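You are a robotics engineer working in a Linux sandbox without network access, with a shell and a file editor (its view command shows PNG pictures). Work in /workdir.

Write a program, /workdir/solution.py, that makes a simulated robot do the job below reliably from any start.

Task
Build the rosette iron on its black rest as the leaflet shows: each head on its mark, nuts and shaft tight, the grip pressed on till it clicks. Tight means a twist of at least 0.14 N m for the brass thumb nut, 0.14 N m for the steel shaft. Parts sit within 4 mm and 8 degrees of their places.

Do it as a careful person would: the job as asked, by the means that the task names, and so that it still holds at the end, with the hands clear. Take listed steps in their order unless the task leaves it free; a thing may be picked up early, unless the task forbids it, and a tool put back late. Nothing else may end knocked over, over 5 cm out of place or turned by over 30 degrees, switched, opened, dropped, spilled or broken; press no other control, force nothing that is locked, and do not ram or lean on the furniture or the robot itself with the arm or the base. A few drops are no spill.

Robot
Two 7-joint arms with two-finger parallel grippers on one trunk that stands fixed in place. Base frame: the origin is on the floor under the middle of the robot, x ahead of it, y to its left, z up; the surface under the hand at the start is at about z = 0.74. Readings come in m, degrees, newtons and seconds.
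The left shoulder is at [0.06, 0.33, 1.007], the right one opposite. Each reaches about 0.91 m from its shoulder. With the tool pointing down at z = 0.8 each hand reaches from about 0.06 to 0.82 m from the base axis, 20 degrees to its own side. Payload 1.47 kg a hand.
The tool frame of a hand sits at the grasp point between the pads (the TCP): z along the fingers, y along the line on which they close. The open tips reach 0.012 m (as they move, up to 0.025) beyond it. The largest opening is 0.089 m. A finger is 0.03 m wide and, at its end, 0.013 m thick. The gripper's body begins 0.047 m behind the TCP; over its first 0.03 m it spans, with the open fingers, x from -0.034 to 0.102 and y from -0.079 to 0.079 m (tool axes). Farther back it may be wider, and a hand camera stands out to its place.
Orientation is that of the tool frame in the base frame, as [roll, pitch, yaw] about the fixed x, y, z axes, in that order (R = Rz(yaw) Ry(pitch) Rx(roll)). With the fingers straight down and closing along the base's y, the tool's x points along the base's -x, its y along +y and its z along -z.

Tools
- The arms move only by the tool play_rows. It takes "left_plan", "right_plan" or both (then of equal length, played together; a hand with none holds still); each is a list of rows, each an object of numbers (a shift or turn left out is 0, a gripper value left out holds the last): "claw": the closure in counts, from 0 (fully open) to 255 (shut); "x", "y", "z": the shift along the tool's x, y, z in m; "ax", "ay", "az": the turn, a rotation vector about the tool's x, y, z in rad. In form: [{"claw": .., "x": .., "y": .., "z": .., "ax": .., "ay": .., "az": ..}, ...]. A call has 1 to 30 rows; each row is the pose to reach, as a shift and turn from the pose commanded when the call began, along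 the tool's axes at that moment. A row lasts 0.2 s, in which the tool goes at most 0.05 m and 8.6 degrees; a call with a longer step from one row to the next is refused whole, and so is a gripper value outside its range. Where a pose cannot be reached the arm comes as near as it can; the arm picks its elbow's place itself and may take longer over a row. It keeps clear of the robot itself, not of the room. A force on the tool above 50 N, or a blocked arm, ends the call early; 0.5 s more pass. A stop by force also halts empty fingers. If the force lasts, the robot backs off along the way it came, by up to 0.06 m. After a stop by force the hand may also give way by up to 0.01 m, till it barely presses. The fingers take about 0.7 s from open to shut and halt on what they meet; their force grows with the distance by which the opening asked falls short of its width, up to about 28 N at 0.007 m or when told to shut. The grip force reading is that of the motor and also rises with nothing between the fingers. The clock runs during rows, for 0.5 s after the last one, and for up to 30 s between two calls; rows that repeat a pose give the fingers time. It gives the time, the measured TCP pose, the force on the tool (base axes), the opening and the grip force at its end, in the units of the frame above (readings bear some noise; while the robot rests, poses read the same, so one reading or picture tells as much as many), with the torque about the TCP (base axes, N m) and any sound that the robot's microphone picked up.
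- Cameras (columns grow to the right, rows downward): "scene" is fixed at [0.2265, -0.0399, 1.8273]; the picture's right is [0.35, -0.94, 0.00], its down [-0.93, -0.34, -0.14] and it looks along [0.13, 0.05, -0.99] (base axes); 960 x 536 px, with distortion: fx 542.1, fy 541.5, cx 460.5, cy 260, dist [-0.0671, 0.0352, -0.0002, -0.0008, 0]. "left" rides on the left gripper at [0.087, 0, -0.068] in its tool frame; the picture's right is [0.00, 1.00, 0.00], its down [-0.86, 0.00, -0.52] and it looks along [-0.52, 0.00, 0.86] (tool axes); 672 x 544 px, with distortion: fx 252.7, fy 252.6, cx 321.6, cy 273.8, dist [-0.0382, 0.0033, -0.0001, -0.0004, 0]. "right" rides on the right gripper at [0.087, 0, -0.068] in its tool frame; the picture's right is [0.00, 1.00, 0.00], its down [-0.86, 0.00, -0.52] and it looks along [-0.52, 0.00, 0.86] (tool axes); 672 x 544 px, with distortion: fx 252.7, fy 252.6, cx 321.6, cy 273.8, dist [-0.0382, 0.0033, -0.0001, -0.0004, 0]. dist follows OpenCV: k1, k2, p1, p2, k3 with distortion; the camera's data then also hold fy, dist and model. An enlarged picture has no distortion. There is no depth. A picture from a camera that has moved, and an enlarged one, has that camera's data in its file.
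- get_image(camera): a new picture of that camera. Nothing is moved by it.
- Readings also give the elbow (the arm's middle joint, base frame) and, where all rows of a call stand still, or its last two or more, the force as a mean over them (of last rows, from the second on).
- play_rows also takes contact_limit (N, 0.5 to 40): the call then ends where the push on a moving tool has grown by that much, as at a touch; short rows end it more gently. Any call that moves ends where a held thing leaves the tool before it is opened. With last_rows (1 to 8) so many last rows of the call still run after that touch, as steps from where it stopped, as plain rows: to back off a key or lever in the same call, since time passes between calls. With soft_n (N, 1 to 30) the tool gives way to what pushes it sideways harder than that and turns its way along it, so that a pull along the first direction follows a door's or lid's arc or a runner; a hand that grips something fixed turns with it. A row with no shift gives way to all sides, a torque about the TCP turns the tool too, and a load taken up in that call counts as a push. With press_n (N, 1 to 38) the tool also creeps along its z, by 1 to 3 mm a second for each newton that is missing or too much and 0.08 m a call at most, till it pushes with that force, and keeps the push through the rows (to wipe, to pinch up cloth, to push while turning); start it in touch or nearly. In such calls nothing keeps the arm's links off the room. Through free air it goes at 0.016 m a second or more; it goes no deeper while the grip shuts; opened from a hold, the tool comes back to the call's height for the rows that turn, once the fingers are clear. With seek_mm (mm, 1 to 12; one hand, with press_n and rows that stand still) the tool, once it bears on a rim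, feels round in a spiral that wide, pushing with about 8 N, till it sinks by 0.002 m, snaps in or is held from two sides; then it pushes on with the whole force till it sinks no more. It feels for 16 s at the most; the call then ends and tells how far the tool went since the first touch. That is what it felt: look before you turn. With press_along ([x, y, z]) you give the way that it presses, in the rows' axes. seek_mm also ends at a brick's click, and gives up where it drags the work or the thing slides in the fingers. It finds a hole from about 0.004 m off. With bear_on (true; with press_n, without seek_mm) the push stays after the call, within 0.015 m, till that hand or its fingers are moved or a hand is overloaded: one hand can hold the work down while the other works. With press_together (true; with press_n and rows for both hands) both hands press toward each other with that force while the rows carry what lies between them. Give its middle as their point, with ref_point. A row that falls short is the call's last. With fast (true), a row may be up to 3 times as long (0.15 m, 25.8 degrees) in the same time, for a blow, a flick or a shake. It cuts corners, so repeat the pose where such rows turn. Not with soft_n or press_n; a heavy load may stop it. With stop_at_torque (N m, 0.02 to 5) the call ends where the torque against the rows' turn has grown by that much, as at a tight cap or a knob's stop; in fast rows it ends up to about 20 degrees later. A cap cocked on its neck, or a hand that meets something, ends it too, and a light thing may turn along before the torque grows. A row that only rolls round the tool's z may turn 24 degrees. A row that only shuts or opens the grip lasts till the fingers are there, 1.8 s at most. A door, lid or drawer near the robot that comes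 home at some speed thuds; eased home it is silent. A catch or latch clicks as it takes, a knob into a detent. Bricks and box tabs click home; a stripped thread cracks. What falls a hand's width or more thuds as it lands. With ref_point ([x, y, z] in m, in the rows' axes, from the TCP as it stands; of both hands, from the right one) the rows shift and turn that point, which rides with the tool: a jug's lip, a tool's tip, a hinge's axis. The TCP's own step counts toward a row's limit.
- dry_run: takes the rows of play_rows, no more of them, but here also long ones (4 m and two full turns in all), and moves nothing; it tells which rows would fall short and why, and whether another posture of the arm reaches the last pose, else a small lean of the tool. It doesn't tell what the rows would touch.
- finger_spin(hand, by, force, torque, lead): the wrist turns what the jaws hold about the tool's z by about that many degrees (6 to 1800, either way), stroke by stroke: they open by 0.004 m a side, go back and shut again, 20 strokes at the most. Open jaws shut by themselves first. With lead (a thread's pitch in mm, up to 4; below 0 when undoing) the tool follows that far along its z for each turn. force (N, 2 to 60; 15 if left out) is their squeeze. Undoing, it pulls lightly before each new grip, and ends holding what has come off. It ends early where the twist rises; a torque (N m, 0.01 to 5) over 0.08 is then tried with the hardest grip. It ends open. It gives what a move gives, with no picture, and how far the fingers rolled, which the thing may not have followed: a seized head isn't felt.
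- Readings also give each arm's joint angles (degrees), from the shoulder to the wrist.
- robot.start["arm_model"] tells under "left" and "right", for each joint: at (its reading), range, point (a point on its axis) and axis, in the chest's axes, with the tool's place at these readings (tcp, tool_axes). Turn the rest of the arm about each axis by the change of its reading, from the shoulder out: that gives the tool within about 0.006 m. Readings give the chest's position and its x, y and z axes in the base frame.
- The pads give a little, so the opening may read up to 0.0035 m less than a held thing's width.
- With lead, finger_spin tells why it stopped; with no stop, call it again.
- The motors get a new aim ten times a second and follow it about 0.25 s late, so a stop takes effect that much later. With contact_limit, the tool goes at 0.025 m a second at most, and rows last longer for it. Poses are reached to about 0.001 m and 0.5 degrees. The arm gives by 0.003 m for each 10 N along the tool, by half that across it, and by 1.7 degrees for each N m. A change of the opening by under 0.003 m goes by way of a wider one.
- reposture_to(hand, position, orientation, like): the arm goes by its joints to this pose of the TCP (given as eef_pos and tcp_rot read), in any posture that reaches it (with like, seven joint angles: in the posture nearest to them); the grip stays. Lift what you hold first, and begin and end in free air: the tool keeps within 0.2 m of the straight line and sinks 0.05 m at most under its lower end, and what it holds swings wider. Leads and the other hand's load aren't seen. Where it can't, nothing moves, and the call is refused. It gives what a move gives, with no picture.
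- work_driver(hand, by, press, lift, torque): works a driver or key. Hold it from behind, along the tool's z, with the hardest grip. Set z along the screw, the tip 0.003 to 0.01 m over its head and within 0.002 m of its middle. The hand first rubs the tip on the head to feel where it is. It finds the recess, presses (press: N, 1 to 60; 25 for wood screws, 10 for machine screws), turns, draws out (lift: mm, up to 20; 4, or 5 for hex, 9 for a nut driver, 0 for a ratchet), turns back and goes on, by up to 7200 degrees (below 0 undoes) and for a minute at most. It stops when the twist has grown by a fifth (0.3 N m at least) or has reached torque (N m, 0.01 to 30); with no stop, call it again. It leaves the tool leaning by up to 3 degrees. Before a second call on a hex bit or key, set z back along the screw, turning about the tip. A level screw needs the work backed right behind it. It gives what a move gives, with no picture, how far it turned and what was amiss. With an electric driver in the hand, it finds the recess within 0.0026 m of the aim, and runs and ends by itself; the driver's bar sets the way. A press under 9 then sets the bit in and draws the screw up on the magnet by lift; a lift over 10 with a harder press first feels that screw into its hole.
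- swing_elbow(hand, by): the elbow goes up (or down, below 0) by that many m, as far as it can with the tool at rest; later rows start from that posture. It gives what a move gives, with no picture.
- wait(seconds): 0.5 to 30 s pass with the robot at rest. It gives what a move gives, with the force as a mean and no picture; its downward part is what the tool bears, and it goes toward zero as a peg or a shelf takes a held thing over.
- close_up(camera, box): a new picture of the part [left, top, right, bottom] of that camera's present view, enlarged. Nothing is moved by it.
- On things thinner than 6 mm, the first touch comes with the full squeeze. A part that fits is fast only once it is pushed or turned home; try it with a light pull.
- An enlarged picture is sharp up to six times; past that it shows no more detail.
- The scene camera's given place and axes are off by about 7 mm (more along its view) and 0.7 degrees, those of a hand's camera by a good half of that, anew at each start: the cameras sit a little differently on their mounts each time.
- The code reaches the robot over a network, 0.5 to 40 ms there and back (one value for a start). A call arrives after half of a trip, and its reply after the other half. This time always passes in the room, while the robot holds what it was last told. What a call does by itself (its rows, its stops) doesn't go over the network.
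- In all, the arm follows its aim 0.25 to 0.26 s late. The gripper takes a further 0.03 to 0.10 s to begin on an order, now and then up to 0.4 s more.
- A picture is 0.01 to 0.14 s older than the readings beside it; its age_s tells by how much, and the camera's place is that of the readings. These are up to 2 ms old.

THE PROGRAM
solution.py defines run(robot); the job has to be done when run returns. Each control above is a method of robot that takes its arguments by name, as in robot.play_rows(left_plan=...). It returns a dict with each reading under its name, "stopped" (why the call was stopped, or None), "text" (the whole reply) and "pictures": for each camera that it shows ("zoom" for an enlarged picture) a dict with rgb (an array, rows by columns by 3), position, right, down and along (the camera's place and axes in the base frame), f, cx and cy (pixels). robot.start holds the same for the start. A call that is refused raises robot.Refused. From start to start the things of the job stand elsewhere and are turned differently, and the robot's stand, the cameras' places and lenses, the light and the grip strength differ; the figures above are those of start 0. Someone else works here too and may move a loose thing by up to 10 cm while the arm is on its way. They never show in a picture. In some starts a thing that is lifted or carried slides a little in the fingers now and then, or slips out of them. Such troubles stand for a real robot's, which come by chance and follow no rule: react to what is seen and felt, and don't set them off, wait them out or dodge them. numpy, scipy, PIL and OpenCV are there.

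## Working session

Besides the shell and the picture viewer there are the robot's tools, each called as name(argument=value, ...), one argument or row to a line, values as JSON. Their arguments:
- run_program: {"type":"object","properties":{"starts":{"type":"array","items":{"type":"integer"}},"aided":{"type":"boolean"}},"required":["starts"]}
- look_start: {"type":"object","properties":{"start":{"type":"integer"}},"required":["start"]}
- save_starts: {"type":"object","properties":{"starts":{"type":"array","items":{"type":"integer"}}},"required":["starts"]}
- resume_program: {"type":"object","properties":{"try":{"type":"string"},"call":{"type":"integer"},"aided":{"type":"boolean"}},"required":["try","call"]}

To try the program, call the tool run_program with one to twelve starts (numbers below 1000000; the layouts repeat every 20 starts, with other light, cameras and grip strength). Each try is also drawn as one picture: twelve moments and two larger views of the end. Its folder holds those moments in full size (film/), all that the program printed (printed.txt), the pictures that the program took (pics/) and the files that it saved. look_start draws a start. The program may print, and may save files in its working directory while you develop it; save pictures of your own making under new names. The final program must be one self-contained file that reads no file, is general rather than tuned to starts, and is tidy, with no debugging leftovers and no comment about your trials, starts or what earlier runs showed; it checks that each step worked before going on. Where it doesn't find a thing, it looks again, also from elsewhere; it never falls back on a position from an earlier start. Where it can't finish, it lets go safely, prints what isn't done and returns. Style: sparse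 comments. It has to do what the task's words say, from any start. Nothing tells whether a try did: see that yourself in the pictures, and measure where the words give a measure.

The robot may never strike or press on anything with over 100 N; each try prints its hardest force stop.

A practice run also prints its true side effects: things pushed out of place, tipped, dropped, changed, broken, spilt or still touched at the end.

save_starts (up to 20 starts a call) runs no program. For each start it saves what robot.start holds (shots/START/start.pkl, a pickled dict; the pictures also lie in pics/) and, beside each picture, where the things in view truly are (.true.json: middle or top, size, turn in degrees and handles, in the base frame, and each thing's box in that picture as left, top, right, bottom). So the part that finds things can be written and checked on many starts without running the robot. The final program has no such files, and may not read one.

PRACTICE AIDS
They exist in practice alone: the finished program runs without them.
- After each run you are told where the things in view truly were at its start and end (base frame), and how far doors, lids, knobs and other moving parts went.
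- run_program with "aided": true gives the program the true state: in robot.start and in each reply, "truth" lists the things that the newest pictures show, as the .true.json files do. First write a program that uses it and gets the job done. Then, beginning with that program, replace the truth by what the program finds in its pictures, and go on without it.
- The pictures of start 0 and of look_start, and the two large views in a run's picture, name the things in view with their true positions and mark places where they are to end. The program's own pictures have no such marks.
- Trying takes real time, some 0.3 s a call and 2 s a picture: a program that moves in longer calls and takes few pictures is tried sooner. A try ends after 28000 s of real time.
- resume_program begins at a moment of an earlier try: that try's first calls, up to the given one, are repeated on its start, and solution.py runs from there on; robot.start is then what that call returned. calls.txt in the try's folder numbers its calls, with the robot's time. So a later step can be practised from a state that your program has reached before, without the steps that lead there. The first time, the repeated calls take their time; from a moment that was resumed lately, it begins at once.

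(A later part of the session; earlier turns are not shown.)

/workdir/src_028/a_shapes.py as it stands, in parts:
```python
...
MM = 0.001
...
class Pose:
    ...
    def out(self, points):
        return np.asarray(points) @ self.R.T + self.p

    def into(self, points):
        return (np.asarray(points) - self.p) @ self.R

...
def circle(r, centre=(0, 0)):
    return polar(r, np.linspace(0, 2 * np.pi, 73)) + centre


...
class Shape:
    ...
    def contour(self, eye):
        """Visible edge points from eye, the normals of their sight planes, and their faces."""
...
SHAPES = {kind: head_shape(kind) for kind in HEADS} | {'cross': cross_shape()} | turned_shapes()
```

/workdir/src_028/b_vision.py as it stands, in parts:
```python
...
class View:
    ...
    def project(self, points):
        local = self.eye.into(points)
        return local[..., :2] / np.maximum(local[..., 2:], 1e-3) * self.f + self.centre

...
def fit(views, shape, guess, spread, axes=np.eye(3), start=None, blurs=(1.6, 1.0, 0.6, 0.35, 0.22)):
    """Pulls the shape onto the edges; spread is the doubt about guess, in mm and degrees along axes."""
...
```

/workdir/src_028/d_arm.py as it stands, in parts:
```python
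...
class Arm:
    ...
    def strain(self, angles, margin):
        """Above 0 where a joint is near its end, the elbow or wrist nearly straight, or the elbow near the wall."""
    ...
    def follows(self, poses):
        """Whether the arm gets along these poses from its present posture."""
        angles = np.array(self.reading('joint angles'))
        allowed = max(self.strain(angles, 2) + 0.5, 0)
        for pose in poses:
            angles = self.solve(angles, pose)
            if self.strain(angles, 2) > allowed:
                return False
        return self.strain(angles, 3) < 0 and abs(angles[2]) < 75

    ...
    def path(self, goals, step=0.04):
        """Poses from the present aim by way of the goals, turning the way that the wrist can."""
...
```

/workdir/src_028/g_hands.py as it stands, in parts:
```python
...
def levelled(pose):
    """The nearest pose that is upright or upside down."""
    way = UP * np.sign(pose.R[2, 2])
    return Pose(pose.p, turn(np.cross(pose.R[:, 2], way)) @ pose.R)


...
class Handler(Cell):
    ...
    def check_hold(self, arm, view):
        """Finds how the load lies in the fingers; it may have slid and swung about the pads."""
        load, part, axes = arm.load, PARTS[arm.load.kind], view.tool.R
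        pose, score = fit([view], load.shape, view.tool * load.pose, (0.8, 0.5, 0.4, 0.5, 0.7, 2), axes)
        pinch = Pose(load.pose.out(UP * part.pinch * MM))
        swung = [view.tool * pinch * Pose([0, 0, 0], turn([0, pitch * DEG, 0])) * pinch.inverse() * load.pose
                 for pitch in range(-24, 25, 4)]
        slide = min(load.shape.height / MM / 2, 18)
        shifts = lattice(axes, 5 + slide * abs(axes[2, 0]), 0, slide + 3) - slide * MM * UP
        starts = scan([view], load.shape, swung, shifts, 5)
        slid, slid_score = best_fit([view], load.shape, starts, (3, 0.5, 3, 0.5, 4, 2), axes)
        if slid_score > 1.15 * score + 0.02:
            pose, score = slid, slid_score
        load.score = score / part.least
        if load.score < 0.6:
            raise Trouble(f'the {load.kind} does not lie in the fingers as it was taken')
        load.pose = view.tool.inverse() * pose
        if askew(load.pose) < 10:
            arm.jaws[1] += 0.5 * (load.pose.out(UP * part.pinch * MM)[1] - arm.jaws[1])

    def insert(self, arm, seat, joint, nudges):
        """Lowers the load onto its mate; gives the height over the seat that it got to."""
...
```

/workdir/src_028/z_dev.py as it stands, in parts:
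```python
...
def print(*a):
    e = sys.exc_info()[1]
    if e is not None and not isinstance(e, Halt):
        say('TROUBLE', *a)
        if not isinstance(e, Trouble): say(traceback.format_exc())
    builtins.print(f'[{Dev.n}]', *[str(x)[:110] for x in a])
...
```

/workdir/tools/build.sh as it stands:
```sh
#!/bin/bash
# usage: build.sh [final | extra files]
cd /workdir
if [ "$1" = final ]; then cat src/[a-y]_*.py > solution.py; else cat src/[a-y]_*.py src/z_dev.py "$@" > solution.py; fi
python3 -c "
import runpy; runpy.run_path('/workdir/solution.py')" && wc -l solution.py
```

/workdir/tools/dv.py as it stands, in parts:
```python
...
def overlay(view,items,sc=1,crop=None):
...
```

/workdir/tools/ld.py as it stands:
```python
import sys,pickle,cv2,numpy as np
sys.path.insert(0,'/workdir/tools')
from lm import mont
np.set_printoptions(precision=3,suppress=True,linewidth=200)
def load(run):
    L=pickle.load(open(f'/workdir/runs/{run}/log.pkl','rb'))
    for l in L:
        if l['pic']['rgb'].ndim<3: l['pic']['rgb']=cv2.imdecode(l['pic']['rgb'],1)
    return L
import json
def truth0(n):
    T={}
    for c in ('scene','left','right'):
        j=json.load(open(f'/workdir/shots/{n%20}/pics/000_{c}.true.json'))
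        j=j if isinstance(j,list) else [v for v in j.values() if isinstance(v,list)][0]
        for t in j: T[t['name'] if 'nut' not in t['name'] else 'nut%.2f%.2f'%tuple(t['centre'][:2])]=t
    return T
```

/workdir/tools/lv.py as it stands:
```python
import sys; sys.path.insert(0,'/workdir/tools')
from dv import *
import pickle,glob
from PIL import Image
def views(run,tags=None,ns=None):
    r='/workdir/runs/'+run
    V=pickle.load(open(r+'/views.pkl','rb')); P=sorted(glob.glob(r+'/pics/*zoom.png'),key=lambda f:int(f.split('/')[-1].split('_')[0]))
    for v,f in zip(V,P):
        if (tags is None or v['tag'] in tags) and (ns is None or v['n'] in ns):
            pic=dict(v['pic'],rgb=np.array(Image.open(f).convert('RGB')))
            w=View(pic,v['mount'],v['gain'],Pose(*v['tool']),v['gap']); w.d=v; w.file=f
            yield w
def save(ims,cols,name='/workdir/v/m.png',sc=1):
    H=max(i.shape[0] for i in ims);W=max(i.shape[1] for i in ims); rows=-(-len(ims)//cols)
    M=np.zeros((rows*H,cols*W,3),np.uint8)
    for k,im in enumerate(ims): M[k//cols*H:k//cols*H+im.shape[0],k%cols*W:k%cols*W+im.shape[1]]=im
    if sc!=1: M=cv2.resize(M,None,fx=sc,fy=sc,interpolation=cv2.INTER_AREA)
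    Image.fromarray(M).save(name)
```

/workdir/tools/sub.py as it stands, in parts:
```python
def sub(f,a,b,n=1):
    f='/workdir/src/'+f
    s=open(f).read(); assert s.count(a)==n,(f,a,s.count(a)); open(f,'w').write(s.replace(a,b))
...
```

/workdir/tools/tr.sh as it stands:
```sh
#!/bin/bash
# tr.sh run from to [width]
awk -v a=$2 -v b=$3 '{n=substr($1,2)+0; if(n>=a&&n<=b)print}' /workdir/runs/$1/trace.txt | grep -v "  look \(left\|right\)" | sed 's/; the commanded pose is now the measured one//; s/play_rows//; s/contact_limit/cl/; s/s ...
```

```bash
cd /workdir && tools/tr.sh 028_start22 270 290 260; cat src/e_bench.py
```

```text
[270 538] l 29 {'stop_at_torque': 0.2} [411.8 29.5 826.6] [-179.8, 0.4, 169.5] F [2.4, -0.5, 4.7] Mz 0.07 gap 0.0207 q [-29, 34, 73, 127, -43, 51, -119] 
[271 539] l 2 [408.8 31.1 827.6] [179.9, -0.1, 168.9] F [-0.1, 0.1, 0.5] Mz 0.03 gap 0.0311 q [-30, 34, 74, 127, -43, 52, -120] 
[272 541] l 7 [410.4 32.1 828.1] [179.9, 0.0, -82.6] F [-0.2, 0.7, 0.6] Mz 0.01 gap 0.0311 q [-14, 18, 56, 129, -22, 43, -26] 
[273 546] l 29 {'stop_at_torque': 0.2} [410.1 30.3 825.3] [179.9, -0.2, -129.2] F [1.2, -1.2, -1.6] Mz -0.07 gap 0.0202 q [-21, 23, 63, 128, -30, 45, -67] stop 16 : the torque grew by the amount asked
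[274 547] l 2 [409.9 30.7 825.1] [179.9, -0.2, -128.7] F [0.0, -0.2, 0.3] Mz 0.0 gap 0.0308 q [-21, 23, 63, 128, -30, 45, -67] 
[275 549] l 16 {'stop_at_torque': 0.2} [410.5 31.2 827.4] [179.8, 0.2, -131.5] F [1.4, -0.1, -0.1] Mz 0.0 gap 0.0202 q [-22, 23, 64, 128, -30, 46, -69] stop 6 : the torque grew by the amount asked
[276 550] l 2 [410.5 31.5 827.3] [179.8, 0.2, -131.5] F [-0.2, -0.1, 0.0] Mz -0.01 gap 0.0307 q [-22, 23, 64, 128, -30, 46, -70] 
[277 550] HEAD star l -0.2 [126.0, 122.0]
[278 552] l 4 [411.6 32.3 858.6] [179.8, 0.2, -131.5] F [-0.1, -0.2, 0.2] Mz 0.0 gap 0.0307 q [-27, 19, 69, 127, -24, 49, -74] 
[278 552] DONE star nut cpu 125
[278 552] STEP place wheel nut
[279 555] l 20 [415.6 174.3 951.8] [-179.8, -0.2, -68.6] F [-0.1, 0.3, -0.3] Mz 0.02 gap 0.0307 q [-99, 25, 128, 134, -22, 63, -27] the left forearm leant on something, up to 19 N | stop 11 : the arm was blocked (forearm on something outside)
[279 555] TROUBLE a nut on the wheel head: the left arm did not get through: stop 11 : the arm was blocked (forearm on something outside)
[280 557] r 6 [ 379.3 -519.3 1160. ] [180.0, -0.1, -0.1] F [0.5, 0.0, -0.1] Mz 0.0 gap 0.032 q [-10, -19, -16, 103, -5, 95, -25] 
[281 562] l 21 {'cl': 6} [ 416. 173.9 1032.4] [-179.8, -0.3, -68.6] F [0.4, -0.1, 0.6] Mz 0.03 gap 0.0307 q [-99, 28, 133, 123, -21, 77, -26] the left forearm leant on something, up to 14 N
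[282 565] l reposture_to 0 [ 419.3 332.1 1040.4] [179.9, -0.2, 0.0] F [-0.3, -0.3, 0.2] Mz 0.0 gap 0.0307 q [-1, -23, 0, 128, 0, 76, -1] 
[283 566] l 3 [ 419.7 331.9 1040.4] [180.0, -0.1, 0.0] F [0.6, 1.1, 1.0] Mz 0.02 gap 0.0307 q [-1, -23, 1, 128, 0, 76, -1] 
[283 566] STEP place wheel nut
[284 570] r 11 [ 600.1 -369.6 952. ] [-179.9, 0.2, 15.0] F [0.5, -1.2, -0.2] Mz 0.01 gap 0.032 q [1, 15, -5, 101, 2, 65, -20] 
[285 570] stock None 0 guard 0.630 -0.055 t1 1.41, grip 0.596 0.037 t1 1.16, shaft 0.587 -0.256 t1 1.18, nut 0.636 -0.358 t0 2.00, nut 0.528 -0.402 t0 2.00
[286 573] r 7 [ 634.5 -356.7 814.8] [-179.9, 0.2, 15.0] F [-0.7, -0.7, 0.6] Mz 0.03 gap 0.0364 q [1, 30, -4, 102, 3, 48, -20] 
[287 573] measure nut [ 636.3 -357.8 747.6] yaw 0.1 tilt 0.0 score 0.57 ERR [ 0.3 0.2 -0.4] tyaw -0.0 ttilt 0
[288 579] r 3 [ 635.5 -357.3 815.1] [-179.9, 0.2, 15.0] F [0.6, 0.1, 0.3] Mz 0.01 gap 0.0364 q [1, 31, -4, 101, 3, 48, -20] 
[289 582] r 11 {'cl': 4} [ 636.8 -357. 774.2] [-179.9, 0.2, 15.0] F [0.0, 0.6, -0.1] Mz -0.02 gap 0.0364 q [0, 35, -4, 102, 3, 44, -20] 
[290 583] r 1 [ 636.7 -356.9 774.1] [179.7, -0.1, 15.0] F [0.5, 0.3, 0.0] Mz -0.01 gap 0.021 q [1, 35, -4, 102, 3, 43, -20] 
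[290 583] picked right nut [-0.7 0.2 26.5] yaw 14.9 tilt 179.9 lean 0


# ---------------------------------------------------------------- what stands on the bench

class Thing:
    def __init__(self, kind, pose, score=1.0):
        self.kind, self.pose, self.score, self.shape = kind, pose, score, SHAPES[kind]
        self.failures, self.hemmed_in = [], False

    @property
    def middle(self):
        return self.pose.out([0, 0, self.shape.height / 2])

    @property
    def lowest(self):
        return self.pose.out(self.shape.cloud)[:, 2].min()

    @property
    def opening(self):
        part = PARTS[self.kind]
        return (part.width + 7 if self.hemmed_in else part.opening) * MM

    def bounds(self, margin):
        cloud = self.pose.out(self.shape.cloud[::7])
        return np.vstack([cloud + margin * way for way in np.vstack([np.eye(3)[:2], -np.eye(3)[:2]])])

    def covers(self, place, margin):
        return distances(self.pose.out(self.shape.cloud[::3]), [place]).min() < margin


def hand_hull(gap, shut):
    """Points on the underside of the closing fingers, the body, camera and wrist, in the tool's axes."""
    tip, inner, outer = finger_tip(shut) / MM, shut / 2 / MM, gap / 2 / MM
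    boxes = [(-15, 15, inner, outer + 9, tip), (-15, 15, inner, outer + 16, tip - 14),
             (-20, 20, inner, outer + 28, tip - 36), (-20, 20, inner, min(outer + 42, 82), tip - 48),
             (-38, 40, 0, 82, -45), (40, 114, 0, 30, -50)]
    points = [np.c_[circle(r)[::2], np.full(37, z)] for r, z in ((70, -130), (110, -200), (110, -260))]
    for x0, x1, y0, y1, z in boxes:
        x, y = np.meshgrid(*(np.linspace(a, b, int((b - a) / 4) + 2) for a, b in ((x0, x1), (y0, y1))))
        points += [np.c_[x.ravel(), side * y.ravel(), np.full(x.size, z)] for side in (-1, 1)]
    return np.vstack(points) * MM


CLASH = 330
BODY = np.array([point for point in hand_hull(0.02, 0.02) if point[2] < -0.04])


class Bench:
    def __init__(self, rest):
        self.rest = rest
        self.low, self.high = rest.p[:2] + [-0.24, -0.55], rest.p[:2] + [0.42, 0.55]
        self.grid = Grid(self.low - 0.15, self.high + 0.15, 2 * MM)
        self.ground = {name: np.zeros(self.grid.shape, np.uint8) for name in ('wood', 'green', 'blue', 'paper')}
        self.fixed = np.full(self.grid.shape, BENCH, np.float32)
        self.loose, self.built = [], {}
        self.shunned, self.doubted, self.overturned, self.bad_grasps = [], [], [], []

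    def doubt(self, thing):
        self.loose.remove(thing)
        self.doubted.append(thing)

    def lacks(self, kind):
        return sum(thing.kind == kind for thing in self.loose + list(self.built.values())) < PARTS[kind].count

    def note_ground(self, search):
        cells = search.grid.cell(self.grid.points(0)).astype(np.float32)
        for name, mask in self.ground.items():
            seen = search.paper if name == 'paper' else (search.tone(name, 0) > 0.5) & search.open
            mask |= cv2.remap(seen.astype(np.uint8), cells[..., 0], cells[..., 1], cv2.INTER_NEAREST)
        green, blue = tidy(self.ground['green'], 5, 9), tidy(self.ground['blue'], 3, 25)
        raised = 5.5 * green + 33.0 * self.peg(green) + 9.0 * blue + 66.0 * cv2.erode(blue, disc(13))
        self.fixed = (BENCH + np.maximum(raised * MM, self.leaflet())).astype(np.float32)

    def peg(self, green):
        """Where the peg stands, near the far left corner of the drying board."""
        for _, area, outline in blobs(green, self.grid):
            if area > 48000:
                corners = cv2.boxPoints(cv2.minAreaRect(np.float32(outline)))
                k = corners.sum(1).argmax()
                place = corners[k] + 0.04 * unit(corners[[k - 1, k - 3]] - corners[k]).sum(0)
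                return np.linalg.norm(self.grid.points(0)[..., :2] - place, axis=2) < 4.5 * MM
        return 0

    def leaflet(self):
        """Heights of the leaflet, which leans back from a straight foot behind the rest."""
        places = self.grid.points(0)[..., :2]
        paper = (self.ground['paper'] > 0) & (places[..., 0] > self.rest.p[0] + 0.1)
        paper &= np.abs(places[..., 1] - self.rest.p[1]) < 0.42
        rows = np.nonzero(paper.any(1))[0]
        if len(rows) < 40:
            return 0
        front = self.grid.place(np.c_[paper[rows].argmax(1), rows])
        best = (0, None, None)
        for angle in np.arange(-30, 30.1, 0.5):
            depth = front @ polar(1, angle * DEG)
            near = np.abs(depth[::5, None] - depth) < 3 * MM
            inliers = near[near.sum(1).argmax()]
            best = max(best, (inliers.sum(), angle, front[inliers]), key=lambda b: b[0])
        back, along = polar(1, best[1] * DEG), polar(1, (best[1] + 90) * DEG)
        depth, span = places @ back - np.median(best[2] @ back) + 6 * MM, best[2] @ along
        within = (places @ along > span.min() - 8 * MM) & (places @ along < span.max() + 8 * MM)
        return np.clip(2.1 * depth, 0, 0.27) * within

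    def on_rest(self, place, margin=0.0):
        return np.abs((place[..., :2] - self.rest.p[:2]) @ self.rest.R[:2, :2]).max(-1) < 0.08 + margin

    def level(self, place):
        """About where the surface is."""
        return BENCH + (12 if self.on_rest(place) else 4) * MM

    def lay(self, kind, pose):
        thing = Thing(kind, pose)
        return pose.raised(self.level(thing.middle) - thing.lowest)

    def heights(self, without=None):
        heights = self.fixed.copy()
        corners = self.rest.out(np.array([[1, 1, 0], [1, -1, 0], [-1, -1, 0], [-1, 1, 0]]) * 0.08)
        cv2.fillConvexPoly(heights, np.int32(np.round(self.grid.cell(corners))), BENCH + 13 * MM)
        for thing in self.loose + list(self.built.values()):
            if thing is not without:
                cloud = thing.pose.out(thing.shape.cloud)
                cells = np.clip(np.round(self.grid.cell(cloud)).astype(int), 0, np.array(self.grid.shape[::-1]) - 1)
                np.maximum.at(heights, (cells[:, 1], cells[:, 0]), cloud[:, 2])
        return heights

    def crowding(self, hull, without=None):
        """A cost of tool poses: 0 with room all round, over CLASH where the hand would hit something."""
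        heights = self.heights(without)
        heights[self.grid.points(0)[..., 1] > self.high[1] - 0.02] = 2
        close = without is not None and without.hemmed_in
        grown = np.dstack([cv2.dilate(heights, disc(cells)) for cells in ((1, 3, 5, 9) if close else (3, 5, 9, 15))])
        hull = hull - np.outer(hull[:, 2] > 0.015, [0, 0, MM * close])
        margin = np.where(hull[:, 2] > 0.015, MM, 4 * MM)

        def cost(tool):
            points = tool.out(hull)
            hits = np.count_nonzero(self.grid.read(grown, points) > (points[:, 2] - margin)[:, None], axis=0)
            return ((hits > 0) + 0.002 * np.minimum(hits, 200)) @ [CLASH, 30, 10, 4]
        return cost

    def headroom(self, poses, load):
        """The TCP height for going along these poses."""
        heights = np.maximum(self.heights(), BENCH + 0.092)
        wide, narrow = (cv2.dilate(heights, np.ones((cells, cells))) for cells in (71, 25))
        needed = []
        for tool in poses:
            body = tool.out(BODY)
            drop = 0.015 + max(0.025, tool.p[2] - Thing(load.kind, tool * load.pose).lowest) if load else 0.025
            needed.append(self.grid.read(wide, tool.p) + drop)
            needed.append((self.grid.read(narrow, body) - body[:, 2]).max() + tool.p[2])
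        return max(needed) + 0.015

    def skim(self, poses, load):
        """These poses at the least heights that carry a load clear, so that it never has far to fall."""
        width = PARTS[load.kind].width * MM
        hull = np.vstack([hand_hull(width, width), load.pose.out(load.shape.cloud[::3])])
        heights = cv2.dilate(np.maximum(self.heights(), BENCH + (0.06 if load.kind == 'shaft' else 0.02)), disc(27))
        clouds = [tool.out(hull) - tool.p[2] * UP for tool in poses]
        needed = np.array([(self.grid.read(heights, cloud) - cloud[:, 2]).max() + 0.012 for cloud in clouds])
        needed[[0, -1]] = np.maximum(needed[[0, -1]], [poses[0].p[2], poses[-1].p[2]])
        places = [tool.p for tool in poses]
        return [tool.raised(z - tool.p[2]) for tool, z in zip(poses, (needed - distances(places, places)).max(1))]

    def room(self, taken):
        return cv2.distanceTransform(1 - taken.astype(np.uint8), cv2.DIST_L2, 3) * self.grid.step

    def elbow_room(self, thing):
        """How far each place is from whatever would stop this thing, and from the bench's edge."""
        ground = tidy(self.ground['wood'] | self.ground['green'] | self.on_rest(self.grid.points(0)), 3, 41)
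        return self.room((self.heights(thing) > max(thing.lowest, self.level(thing.middle)) + 4 * MM) | (ground == 0))

    def free_spots(self, near, radius, allowed):
        """The nearest level, empty places for a thing of this radius."""
        places = self.grid.points(BENCH)
        room, open_air = (self.room(self.heights() > BENCH + height) for height in (7 * MM, 35 * MM))
        cost = np.linalg.norm(places[..., :2] - near[:2], axis=2)
        cost += 3 * np.maximum(radius + 0.05 - room, 0) + 1.5 * np.maximum(0.17 - open_air, 0)
        wood, green = tidy(self.ground['wood'], 3, 5), tidy(self.ground['green'], 5, 3)
        size = disc(2 * (radius + 0.015) / self.grid.step)
        level = cv2.erode(wood & (1 - green), size) | cv2.erode(green, size)
        inside = ((places[..., :2] > self.low + [0.18, 0.08]) & (places[..., :2] < self.high - 0.08)).all(2)
        cost = np.where((level > 0) & (room > radius + 0.015) & inside, cost + 0.15 * green, np.inf)
        places[..., 2] += 8 * MM * green
        spots = np.zeros((0, 3))
        for k in np.argsort(cost, axis=None)[:np.isfinite(cost).sum():5]:
            place = places.reshape(-1, 3)[k]
            if distances(np.vstack([spots, *self.shunned[-4:]]), [place]).min(initial=1) > 0.06 and allowed(place):
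                spots = np.vstack([spots, place])
                if len(spots) == 16:
                    break
        return spots
```

```bash
cd /workdir && cat tools/dv.py | head -40; cat > /tmp/a.py <<'E'
import sys; sys.path.insert(0,'/workdir/tools')
from lv import *
ims=[]
for run,n in (('028_start74',152),('028_start74',160),('019_start46',337),('024_start80',349),('028_start77',117),('028_start74',221)):
    for w in views(run,None,[n]):
        k,p,R=w.d['load']; hold=Pose(p,R); sh=SHAPES[k]
        T=[t for t in w.d['truth'] if k in t['name']]
        pose=w.tool*hold; c=pose.out([0,0,sh.height/2])
        t=min(T,key=lambda t:np.linalg.norm(c-t['centre']))
        print(run,n,'true-prior (tool axes)',np.round((np.array(t['centre'])-c)@w.tool.R*1e3,1))
        ims.append(overlay(w,[(sh,pose)]) if False else w.picture['rgb'].copy())
        pts=sh.contour(pose.into(w.eye.p))[0]
        for u,v in w.project(pose.out(pts)): cv2.circle(ims[-1],(int(u),int(v)),1,(255,0,0),-1)
save(ims,3)
E
timeout 200 python3 /tmp/a.py
```

```text
import sys; sys.path.insert(0,'/workdir/tools')
from ld import *
import glob
for f in sorted(glob.glob('/workdir/src/[a-y]_*.py')): exec(compile(open(f).read(),f,'exec'))
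def overlay(view,items,sc=1,crop=None):
    im=cv2.resize(view.picture['rgb'],None,fx=sc,fy=sc,interpolation=cv2.INTER_CUBIC).copy()
    for shape,pose in items:
        P,N,S=edge_profiles(view,shape,pose,np.linspace(-1,1,5)*0.3e-3)
        for uv,s in zip((view.project(P)+0.5)*sc-0.5,S.max(1) if len(P) else []):
            cv2.circle(im,tuple(np.round(uv*16).astype(int)),14,(0,255,255) if s>0.3 else (255,0,255),-1,cv2.LINE_AA,4)
    if crop:
        shape,pose=items[0]; u,v=(view.project(pose.out([0,0,shape.height/3]))*sc).astype(int); c=crop//2
        im=cv2.copyMakeBorder(im,c*2,c*2,c*2,c*2,0); u=int(np.clip(u,-c,672*sc+c-1)); v=int(np.clip(v,-c,544*sc+c-1)); im=im[v+c:v+3*c,u+c:u+3*c]
    return im
def kind_of(n):
    for k in list(HEADS)+['cross','nut','shaft','guard','grip']:
        if k in n: return k
028_start74 152 true-prior (tool axes) [ 1.5 -0.9  1.8]
028_start74 160 true-prior (tool axes) [-1.2 -0.1  2.6]
024_start80 349 true-prior (tool axes) [0.9 0.3 1.7]
028_start77 117 true-prior (tool axes) [-1.6  0.9  0.4]
028_start74 221 true-prior (tool axes) [-3.5 -1.1  3.2]
```

View /workdir/v/m.png

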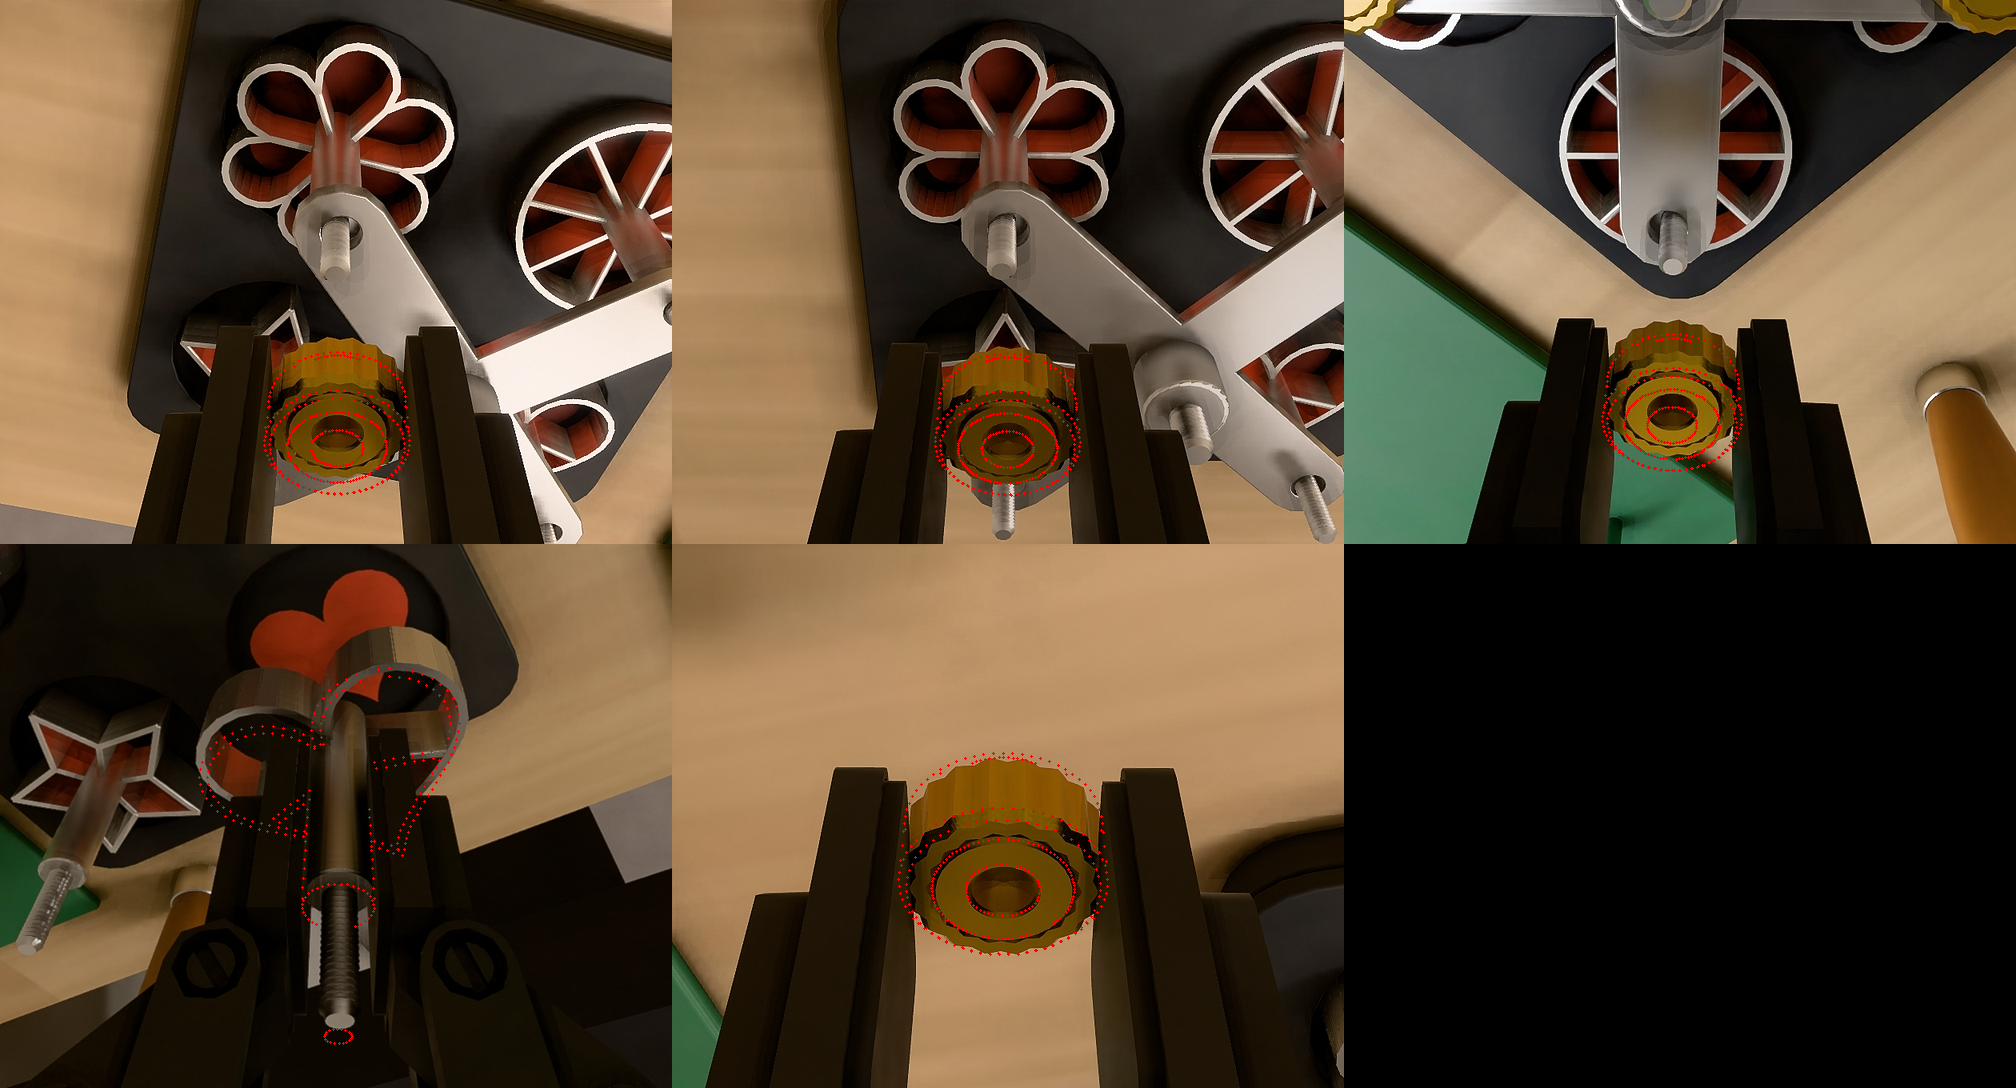

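```bash
cd /workdir && cat > tools/t_hold.py <<'E'
import sys,os; sys.path.insert(0,'/workdir/tools')
from lv import *
np.set_printoptions(precision=1,suppress=True,linewidth=200)
out=[]
for run in sorted(os.listdir('/workdir/runs')):
    if int(run[:3])<19 or not os.path.exists(f'/workdir/runs/{run}/views.pkl'): continue
    if int(run[:3])%2!=int(sys.argv[1]): continue
    for w in views(run,['present']):
        if not w.d['load'] or not w.d['truth']: continue
        k,p,R=w.d['load']; hold=Pose(p,R); sh=SHAPES[k]; axes=w.tool.R
        T=[t for t in w.d['truth'] if k in t['name']]
        if not T: continue
        g=w.tool*hold; mid=lambda q:q.out([0,0,sh.height/2])
        t=np.array(min(T,key=lambda t:np.linalg.norm(mid(g)-t['centre']))['centre'])
        a,sa=fit([w],sh,g,(0.8,0.5,0.4,0.5,0.7,2),axes)
        d=(mid(a)-mid(g))@axes*1e3
        row=[run,w.d['n'],k,d,sa,(t-mid(g))@axes*1e3]
        if np.linalg.norm(d)>1.0:
            b,sb=fit([w],sh,g,(0.6,0.5,4,0.5,0.7,2),axes)
            print(run,w.d['n'],k,'a',d,round(sa,3),'b',(mid(b)-mid(g))@axes*1e3,round(sb,3),round(sb/max(sa,1e-3),2),'true',row[-1],flush=True)
        out.append(row)
pickle.dump(out,open(f'/tmp/hold{sys.argv[1]}.pkl','wb'))
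E
(timeout 500 python3 tools/t_hold.py 0 > /tmp/h0.txt &  timeout 500 python3 tools/t_hold.py 1 > /tmp/h1.txt; wait); cat /tmp/h0.txt /tmp/h1.txt | sort -k3,3 -s
```

```text
022_start63 129 cross a [1.1 0.2 2.4] 0.478 b [ 0.3 -0.   4. ] 0.533 1.11 true [1.2 0.5 3.7]
022_start72 149 cross a [ 0.9 -0.4 -0. ] 0.465 b [ 0.9 -0.4 -0. ] 0.465 1.0 true [ 0.7 -0.4 -0.5]
024_start80 141 cross a [ 0.8 -0.1  1.5] 0.459 b [ 0.4 -0.1  2.3] 0.468 1.02 true [ 0.9 -0.1  1.7]
028_start22 148 cross a [-1.2  0.4  0.4] 0.457 b [-1.3  0.4  0.5] 0.457 1.0 true [-1.6  0.2 -0.1]
028_start77 136 cross a [0.8 0.7 0.2] 0.47 b [0.8 0.7 0.4] 0.465 0.99 true [ 1.4  0.6 -0. ]
028_start80 152 cross a [0.8 0.6 0.1] 0.161 b [ 0.2 -0.4  5.9] 0.525 3.26 true [0.5 0.1 6.2]
025_start64 192 cross a [ 2.2 -0.   0.3] 0.178 b [-2.2 -0.   6.3] 0.318 1.79 true [-0.3  0.  -0. ]
027_start22 133 cross a [-1.5  0.4  0.2] 0.462 b [-1.5  0.4  0.2] 0.464 1.0 true [-1.4 -0.4 -0.4]
027_start26 145 cross a [ 1.9 -0.   0.9] 0.221 b [-1.1 -0.   4.7] 0.496 2.24 true [-0.5 -0.1  4.7]
027_start77 157 cross a [0.7 0.7 0.5] 0.488 b [0.6 0.7 0.7] 0.496 1.02 true [0.7 0.6 0.2]
022_start63 56 flower a [ 0.9 -0.2  1.7] 0.507 b [ 0.3 -0.2  2.4] 0.511 1.01 true [-1.2 -0.   2.1]
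026_start64 73 flower a [-0.1  1.1  0.7] 0.454 b [-0.3  1.1  1.1] 0.446 0.98 true [0.1 1.6 0.6]
028_start22 68 flower a [0.4 1.  0.2] 0.472 b [0.3 1.  0.2] 0.473 1.0 true [0.7 0.2 0.8]
028_start63 55 flower a [ 1.1 -0.1  0.2] 0.436 b [ 1.  -0.2  0.3] 0.43 0.99 true [ 0.1 -0.1 -0.1]
028_start64 71 flower a [-0.7  1.1  0.6] 0.478 b [-1.   1.1  0.9] 0.473 0.99 true [-0.2  1.2  1.2]
028_start77 68 flower a [ 1.3  0.3 -0. ] 0.484 b [ 1.3  0.3 -0. ] 0.485 1.0 true [ 0.8 -1.4 -0.6]
025_start64 73 flower a [-0.   1.1  0.4] 0.459 b [-0.2  1.1  0.7] 0.456 0.99 true [0.  1.6 0.7]
027_start64 73 flower a [-0.1  1.3  0.5] 0.443 b [-0.3  1.3  0.7] 0.45 1.01 true [-0.   1.1  0.3]
027_start77 74 flower a [1.2 0.  0. ] 0.453 b [1.2 0.  0.1] 0.459 1.01 true [ 0.1 -1.1 -0.2]
027_start77 82 flower a [-0.5 -0.1  2. ] 0.46 b [-1.2  0.   2.8] 0.491 1.07 true [-2.1 -0.5  2.8]
024_start68 569 grip a [1.1 0.1 0.1] 0.377 b [0.8 0.1 0.5] 0.385 1.02 true [1.9 0.6 1.6]
028_start22 493 grip a [1.  0.2 0.4] 0.376 b [0.2 0.2 1.4] 0.373 0.99 true [ 1.6 -0.3  1.4]
028_start26 501 grip a [-2.4 -0.  -0.5] 0.343 b [-1.  -0.  -2.8] 0.353 1.03 true [-0.4  0.4 -2.6]
027_start26 504 grip a [-1.1  0.1 -0.2] 0.348 b [-0.7  0.1 -0.6] 0.346 0.99 true [-1.2 -0.1  1.3]
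027_start78 478 grip a [-1.   0.1  0.4] 0.358 b [-1.3  0.   0.8] 0.361 1.01 true [-1.1 -0.2  2. ]
028_start43 578 guard a [0.9 0.  3. ] 0.541 b [-0.  0.  4.] 0.558 1.03 true [0.6 0.5 2.8]
028_start77 449 guard a [1.3 0.4 0.5] 0.436 b [1.1 0.4 0.8] 0.437 1.0 true [2.2 0.6 0.7]
027_start22 444 guard a [-0.9 -0.   0.4] 0.443 b [-1.  -0.   0.5] 0.445 1.0 true [ 0.1  0.4 -0.1]
027_start79 546 guard a [-1.1  0.   0.1] 0.45 b [-1.  0.  0.] 0.446 0.99 true [-2.  -0.4 -0.6]
022_start71 166 heart a [-1.   0.   0.1] 0.461 b [-1.1  0.   0.2] 0.468 1.02 true [ 3.9 -1.   0.3]
022_start77 121 heart a [ 1.9 -0.3  0.4] 0.432 b [ 1.6 -0.3  0.8] 0.43 1.0 true [-1.6  3.1  0.4]
024_start68 144 heart a [ 1.2  0.  -0.2] 0.48 b [ 1.2  0.  -0.3] 0.482 1.0 true [ 6.1  0.7 -0.3]
024_start77 117 heart a [ 1.7 -0.3  0.2] 0.452 b [ 1.6 -0.3  0.4] 0.441 0.97 true [-0.8  2.   0.1]
026_start72 168 heart a [-1.   0.1  0.1] 0.387 b [-1.   0.1  0.2] 0.385 0.99 true [-1.  -5.6 -0.3]
028_start43 173 heart a [4.1 0.2 0.4] 0.221 b [-0.   0.  10.2] 0.496 2.24 true [ 0.1 -4.9  9.9]
028_start77 117 heart a [1.9 0.5 0.7] 0.304 b [1.3 0.5 1.4] 0.309 1.02 true [-1.6  0.9  0.4]
028_start80 134 heart a [ 1.4 -0.5  1.5] 0.363 b [-0.1 -0.1  3.8] 0.519 1.43 true [-4.3  2.9  3.8]
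027_start26 128 heart a [1.8 0.6 0.6] 0.319 b [-0.5  0.1  4.1] 0.482 1.51 true [3.3 3.4 5. ]
027_start77 130 heart a [ 2.4 -0.1  0.2] 0.444 b [ 2.3 -0.1  0.4] 0.44 0.99 true [-2.1  1.4  0.3]
022_start72 172 nut a [-1.   0.  -0.5] 0.3 b [-0.2  0.1 -1.3] 0.301 1.01 true [-0.9 -0.4 -1.7]
022_start72 250 nut a [-1.1 -0.  -0.3] 0.388 b [-0.5 -0.  -0.9] 0.387 1.0 true [-2.   0.6 -1.4]
022_start75 308 nut a [1.  0.3 0.2] 0.428 b [0.7 0.3 0.5] 0.429 1.0 true [0.1 0.2 0.6]
022_start76 286 nut a [1.  0.2 0.4] 0.488 b [0.5 0.1 0.9] 0.486 1.0 true [ 1.1  0.  -0.2]
022_start76 343 nut a [1.4 0.  0.5] 0.449 b [0.6 0.  1.4] 0.451 1.01 true [0.6 0.3 0.4]
022_start77 163 nut a [1.2 0.3 0.5] 0.487 b [0.4 0.3 1.3] 0.491 1.01 true [0.4 0.3 1.4]
022_start77 291 nut a [1.4 0.1 0.5] 0.463 b [0.6 0.  1.3] 0.457 0.99 true [0.4 0.5 0.7]
022_start77 361 nut a [1.4 0.  0.4] 0.496 b [0.7 0.  1. ] 0.493 0.99 true [1.8 0.4 0.1]
024_start63 316 nut a [ 1.1 -0.   0.3] 0.482 b [ 0.5 -0.1  0.8] 0.478 0.99 true [1.2 0.7 0.9]
024_start68 426 nut a [1.  0.  0.3] 0.477 b [0.5 0.  0.8] 0.476 1.0 true [ 1.5  0.4 -0.1]
024_start69 364 nut a [-1.   0.  -0.3] 0.448 b [-0.5  0.  -0.9] 0.449 1.0 true [-1.7  0.4 -0.8]
024_start77 305 nut a [ 0.9 -0.   0.5] 0.456 b [ 0.2 -0.   1.2] 0.453 0.99 true [-0.2  0.6  0.7]
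024_start80 349 nut a [ 2.  -0.1  1. ] 0.427 b [ 0.6 -0.1  2.6] 0.443 1.04 true [0.9 0.3 1.7]
028_start43 235 nut a [-1.  -0.  -0.6] 0.412 b [-0.3 -0.  -1.3] 0.419 1.02 true [-0.8  0.3 -0.7]
028_start63 258 nut a [ 1.  -0.   0.3] 0.493 b [ 0.4 -0.1  0.8] 0.493 1.0 true [1.3 0.6 0.4]
028_start63 311 nut a [1.2 0.  0.6] 0.491 b [ 0.4 -0.   1.3] 0.501 1.02 true [ 0.9 -0.1  0.7]
028_start74 152 nut a [ 2.3 -0.   0.9] 0.338 b [0.5 0.  2.6] 0.323 0.96 true [ 1.5 -0.9  1.8]
028_start74 160 nut a [ 1.1 -0.   0.9] 0.302 b [-0.3 -0.   2.2] 0.312 1.03 true [-1.2 -0.1  2.6]
028_start74 188 nut a [1.4 0.  1.1] 0.307 b [-0.5 -0.   3.1] 0.315 1.03 true [-2.  -0.6  4.6]
028_start74 350 nut a [ 1.  -0.1  0.2] 0.456 b [ 0.6 -0.1  0.5] 0.454 0.99 true [0.4 0.4 0.6]
028_start74 405 nut a [ 1.2 -0.1  0.2] 0.348 b [ 0.7 -0.   0.6] 0.346 0.99 true [ 0.9 -0.2  0.2]
028_start77 153 nut a [1.7 0.4 0.5] 0.483 b [0.8 0.4 1.4] 0.483 1.0 true [1.  0.7 0.2]
028_start77 285 nut a [ 1.3 -0.   0.4] 0.53 b [ 0.6 -0.   1.1] 0.531 1.0 true [ 1.  -0.1  0.4]
027_start22 272 nut a [-1.   0.1 -0.3] 0.441 b [-0.5  0.1 -0.7] 0.445 1.01 true [-1.5 -0.3  0.2]
027_start59 238 nut a [1.5 0.  0.7] 0.353 b [0.3 0.  1.8] 0.338 0.96 true [ 0.1 -0.6  1.8]
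027_start73 196 nut a [1.2 0.2 0.2] 0.441 b [0.7 0.2 0.6] 0.444 1.01 true [ 0.8 -0.1 -0.2]
027_start77 174 nut a [1.1 0.4 0.3] 0.483 b [0.6 0.4 0.8] 0.49 1.01 true [ 1.1  1.  -0.2]
027_start77 251 nut a [1.5 0.1 0.4] 0.487 b [0.8 0.1 1.1] 0.492 1.01 true [0.7 0.7 0.1]
027_start77 312 nut a [1.1 0.2 0.3] 0.463 b [0.5 0.2 0.9] 0.459 0.99 true [ 0.2  0.3 -0.1]
022_start77 412 shaft a [1.3 0.  0.1] 0.32 b [0.3 0.  1.5] 0.313 0.98 true [2.  0.2 0.8]
024_start69 429 shaft a [-0.7 -0.9 -0.2] 0.309 b [-0.3  0.1 -1.2] 0.338 1.09 true [-1.3  0.5  0.8]
028_start77 398 shaft a [ 1.8 -0.9  0.2] 0.254 b [ 0.6 -0.9  1.9] 0.263 1.04 true [2.  0.  0.5]
027_start79 492 shaft a [-1.2  0.  -0.2] 0.343 b [-0.4  0.  -1.1] 0.34 0.99 true [-1.5 -0.  -0.2]
022_start75 83 star a [ 1.1 -0.2  0.4] 0.527 b [ 0.6 -0.1  0.9] 0.517 0.98 true [-0.4  2.1  0.9]
022_start77 98 star a [0.8 0.1 0.7] 0.446 b [ 0.1 -0.1  1.3] 0.454 1.02 true [ 3.2 -0.2  0.9]
024_start68 123 star a [1.1 0.2 0.2] 0.536 b [0.9 0.2 0.4] 0.535 1.0 true [ 3.8 -2.5  0. ]
024_start77 99 star a [1.3 0.3 1.3] 0.452 b [-0.   0.2  2.7] 0.489 1.08 true [ 2.8 -0.1  1.8]
028_start63 83 star a [ 1.3 -0.1 -0.2] 0.465 b [ 1.3 -0.1 -0.2] 0.463 0.99 true [-0.9 -2.  -0.7]
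028_start77 101 star a [ 2.2 -0.1  0.3] 0.463 b [ 1.8 -0.1  0.7] 0.46 0.99 true [3.8 1.3 0.5]
028_start80 119 star a [ 1.7 -0.2  1. ] 0.38 b [-0.3 -0.   3.6] 0.523 1.38 true [-0.4 -3.4  3.4]
027_start77 116 star a [ 1.7 -0.1  0.3] 0.511 b [ 1.4 -0.1  0.6] 0.506 0.99 true [4.2 1.2 0. ]
022_start71 105 wheel a [-1.1 -0.   0.5] 0.557 b [-1.3 -0.   0.7] 0.554 1.0 true [-1.1  0.1  0.2]
022_start72 88 wheel a [-1.2 -0.3 -0.2] 0.563 b [-1.1 -0.2 -0.2] 0.554 0.98 true [-1.5 -0.2 -1.1]
024_start68 104 wheel a [0.9 0.2 0.7] 0.534 b [0.7 0.2 0.8] 0.541 1.01 true [ 1.4 -0.3  0.5]
026_start72 101 wheel a [-1.2 -0.1  0. ] 0.517 b [-1.2 -0.1  0. ] 0.519 1.0 true [-1.5 -0.5 -0.9]
028_start63 69 wheel a [ 1.2 -0.1  0.3] 0.499 b [ 1.1 -0.1  0.4] 0.501 1.0 true [ 0.5 -0.7 -0.4]
028_start74 90 wheel a [ 3.1 -0.1  1. ] 0.228 b [ 0.7 -0.1  5.3] 0.506 2.22 true [ 0.5 -0.8  5.1]
028_start77 85 wheel a [1.  0.2 0.7] 0.533 b [0.8 0.2 0.9] 0.536 1.0 true [ 0.6 -1.3  0.5]
027_start26 95 wheel a [-1.   0.2  0. ] 0.484 b [-1.   0.2 -0. ] 0.484 1.0 true [-1.8  0.6  0.1]
027_start74 84 wheel a [ 0.8 -0.1  0.6] 0.491 b [ 0.7 -0.1  0.8] 0.495 1.01 true [ 0.9 -0.2  0.5]
027_start74 120 wheel a [0.4 0.  1.8] 0.507 b [-0.1  0.   2.5] 0.523 1.03 true [ 0.6 -0.4  1.8]
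027_start77 100 wheel a [0.9 0.1 0.4] 0.496 b [0.8 0.1 0.6] 0.507 1.02 true [ 0.4 -0.8  0.4]
```

```bash
cd /workdir && python3 - <<'E'
import sys; sys.path.insert(0,'tools')
from sub import *
sub('g_hands.py','''        pose, score = fit([view], load.shape, view.tool * load.pose, (0.8, 0.5, 0.4, 0.5, 0.7, 2), axes)
''','''        taken = view.tool * load.pose
        pose, score = fit([view], load.shape, taken, (0.8, 0.5, 0.4, 0.5, 0.7, 2), axes)
        sunk, sunk_score = fit([view], load.shape, taken, (0.6, 0.5, 4, 0.5, 0.7, 2), levelled(view.tool).R)
        if sunk.p[2] < taken.p[2] - 1.5 * MM and sunk_score > 0.94 * score:
            pose, score = sunk, sunk_score
''')
sub('d_arm.py','''        allowed = max(self.strain(angles, 2) + 0.5, 0)
''','''        if abs(angles[2]) > 58 and len(poses) > 6:
            return False
        allowed = max(self.strain(angles, 2) + 0.5, 0)
''')
E
grep -n "TROUBLE" runs/028*/trace.txt | cut -c1-200; tools/ev.sh 028_start80 148 165;  tools/ev.sh 028_start43 128 150
```

```text
runs/028_start22/trace.txt:188:[129 222] TROUBLE the cross on the studs: the cross slipped
runs/028_start22/trace.txt:408:[279 555] TROUBLE a nut on the wheel head: the left arm did not get through: stopped in row 11 (left hand): the arm was blocked (forearm on something outside); the comma
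runs/028_start22/trace.txt:565:[397 825] TROUBLE the shaft on the cross: the shaft slipped
runs/028_start22/trace.txt:586:[409 849] TROUBLE the shaft on the cross: the shaft is not where it was
runs/028_start26/trace.txt:458:[325 653] TROUBLE a nut on the heart head: the nut is not where it was
runs/028_start43/trace.txt:130:[103 157] TROUBLE the wheel head on its mark: the wheel is not where it was
runs/028_start43/trace.txt:178:[134 210] TROUBLE the star head on its mark: the star does not lie in the fingers as it was taken
runs/028_start43/trace.txt:192:[143 224] TROUBLE the star head on its mark: the star is not where it was
runs/028_start43/trace.txt:303:[212 347] TROUBLE a nut on the flower head: the nut slipped
runs/028_start43/trace.txt:815:[599 1154] TROUBLE the grip on the shaft: the grip slipped
runs/028_start63/trace.txt:143:[94 165] TROUBLE the heart head on its mark: the heart is not where it was
runs/028_start63/trace.txt:577:[402 862] TROUBLE the guard on the shaft: the guard slipped
runs/028_start64/trace.txt:245:[170 281] TROUBLE a nut on the flower head: the nut is not where it was
runs/028_start64/trace.txt:541:[399 719] TROUBLE a nut on the wheel head: the nut slipped
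runs/028_start64/trace.txt:563:[413 758] TROUBLE a nut on the wheel head: the nut is not where it was
runs/028_start64/trace.txt:576:[420 774] TROUBLE a nut on the wheel head: the nut is not where it was
runs/028_start64/trace.txt:681:[497 952] TROUBLE a nut on the heart head: the fingers met something beside the nut
runs/028_start64/trace.txt:694:[505 992] TROUBLE a nut on the heart head: the nut slipped
runs/028_start74/trace.txt:306:[217 335] TROUBLE a nut on the flower head: the nut did not go on
runs/028_start80/trace.txt:124:[87 155] TROUBLE the star head on its mark: the star slipped
runs/028_start80/trace.txt:157:[104 194] TROUBLE the star head on its mark: the star is not where it was
runs/028_start80/trace.txt:233:[152 279] TROUBLE the cross on the studs: the cross does not lie in the fingers as it was taken
runs/028_start80/trace.txt:247:[161 297] TROUBLE the cross on the studs: the cross is not where it was
runs/028_start80/trace.txt:522:[362 740] TROUBLE a nut on the wheel head: the nut slipped
runs/028_start80/trace.txt:734:[515 1073] TROUBLE the grip on the shaft: the grip is not where it was
[149 274] picked right cross [ 0.3 0. 32. ] yaw 89.9 tilt 179.9 lean 0
[152 279] TROUBLE the cross on the studs: the cross does not lie in the fingers as it was taken
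[159 295] released cross [ 690. -450.3 748.4] yaw -70.6 tilt 0.1 lean 0
[159 295] STEP place cross
[161 297] TROUBLE the cross on the studs: the cross is not where it was
[161 297] STEP place cross
[165 302] measure cross [ 690.2 -450.7 739.8] yaw 32.1 tilt 0.0 score 0.63 ERR [ 0.2 -0.7 -0.2] tyaw -0.1 ttilt 0
[130 206] picked left star [ 0.8 -0.5 46.1] yaw -60.0 tilt 179.9 lean 0
[134 210] TROUBLE the star head on its mark: the star does not lie in the fingers as it was taken
[141 222] released star [425.7 313.8 774.1] yaw 87.2 tilt 0.4 lean 0
[141 222] STEP place star
[143 224] TROUBLE the star head on its mark: the star is not where it was
[143 224] STEP place star
[150 234] measure star [433.5 316.6 744.9] yaw 39.8 tilt 0.0 score 0.67 ERR [ 0.5 2.6 -0.1] tyaw 0.2 ttilt 0
```

```bash
cd /workdir && tools/build.sh && grep -n "sunk_score > 0.94\|> 58 and" solution.py
```

```text
2181 solution.py
774:        if abs(angles[2]) > 58 and len(poses) > 6:
1676:        if sunk.p[2] < taken.p[2] - 1.5 * MM and sunk_score > 0.94 * score:
```

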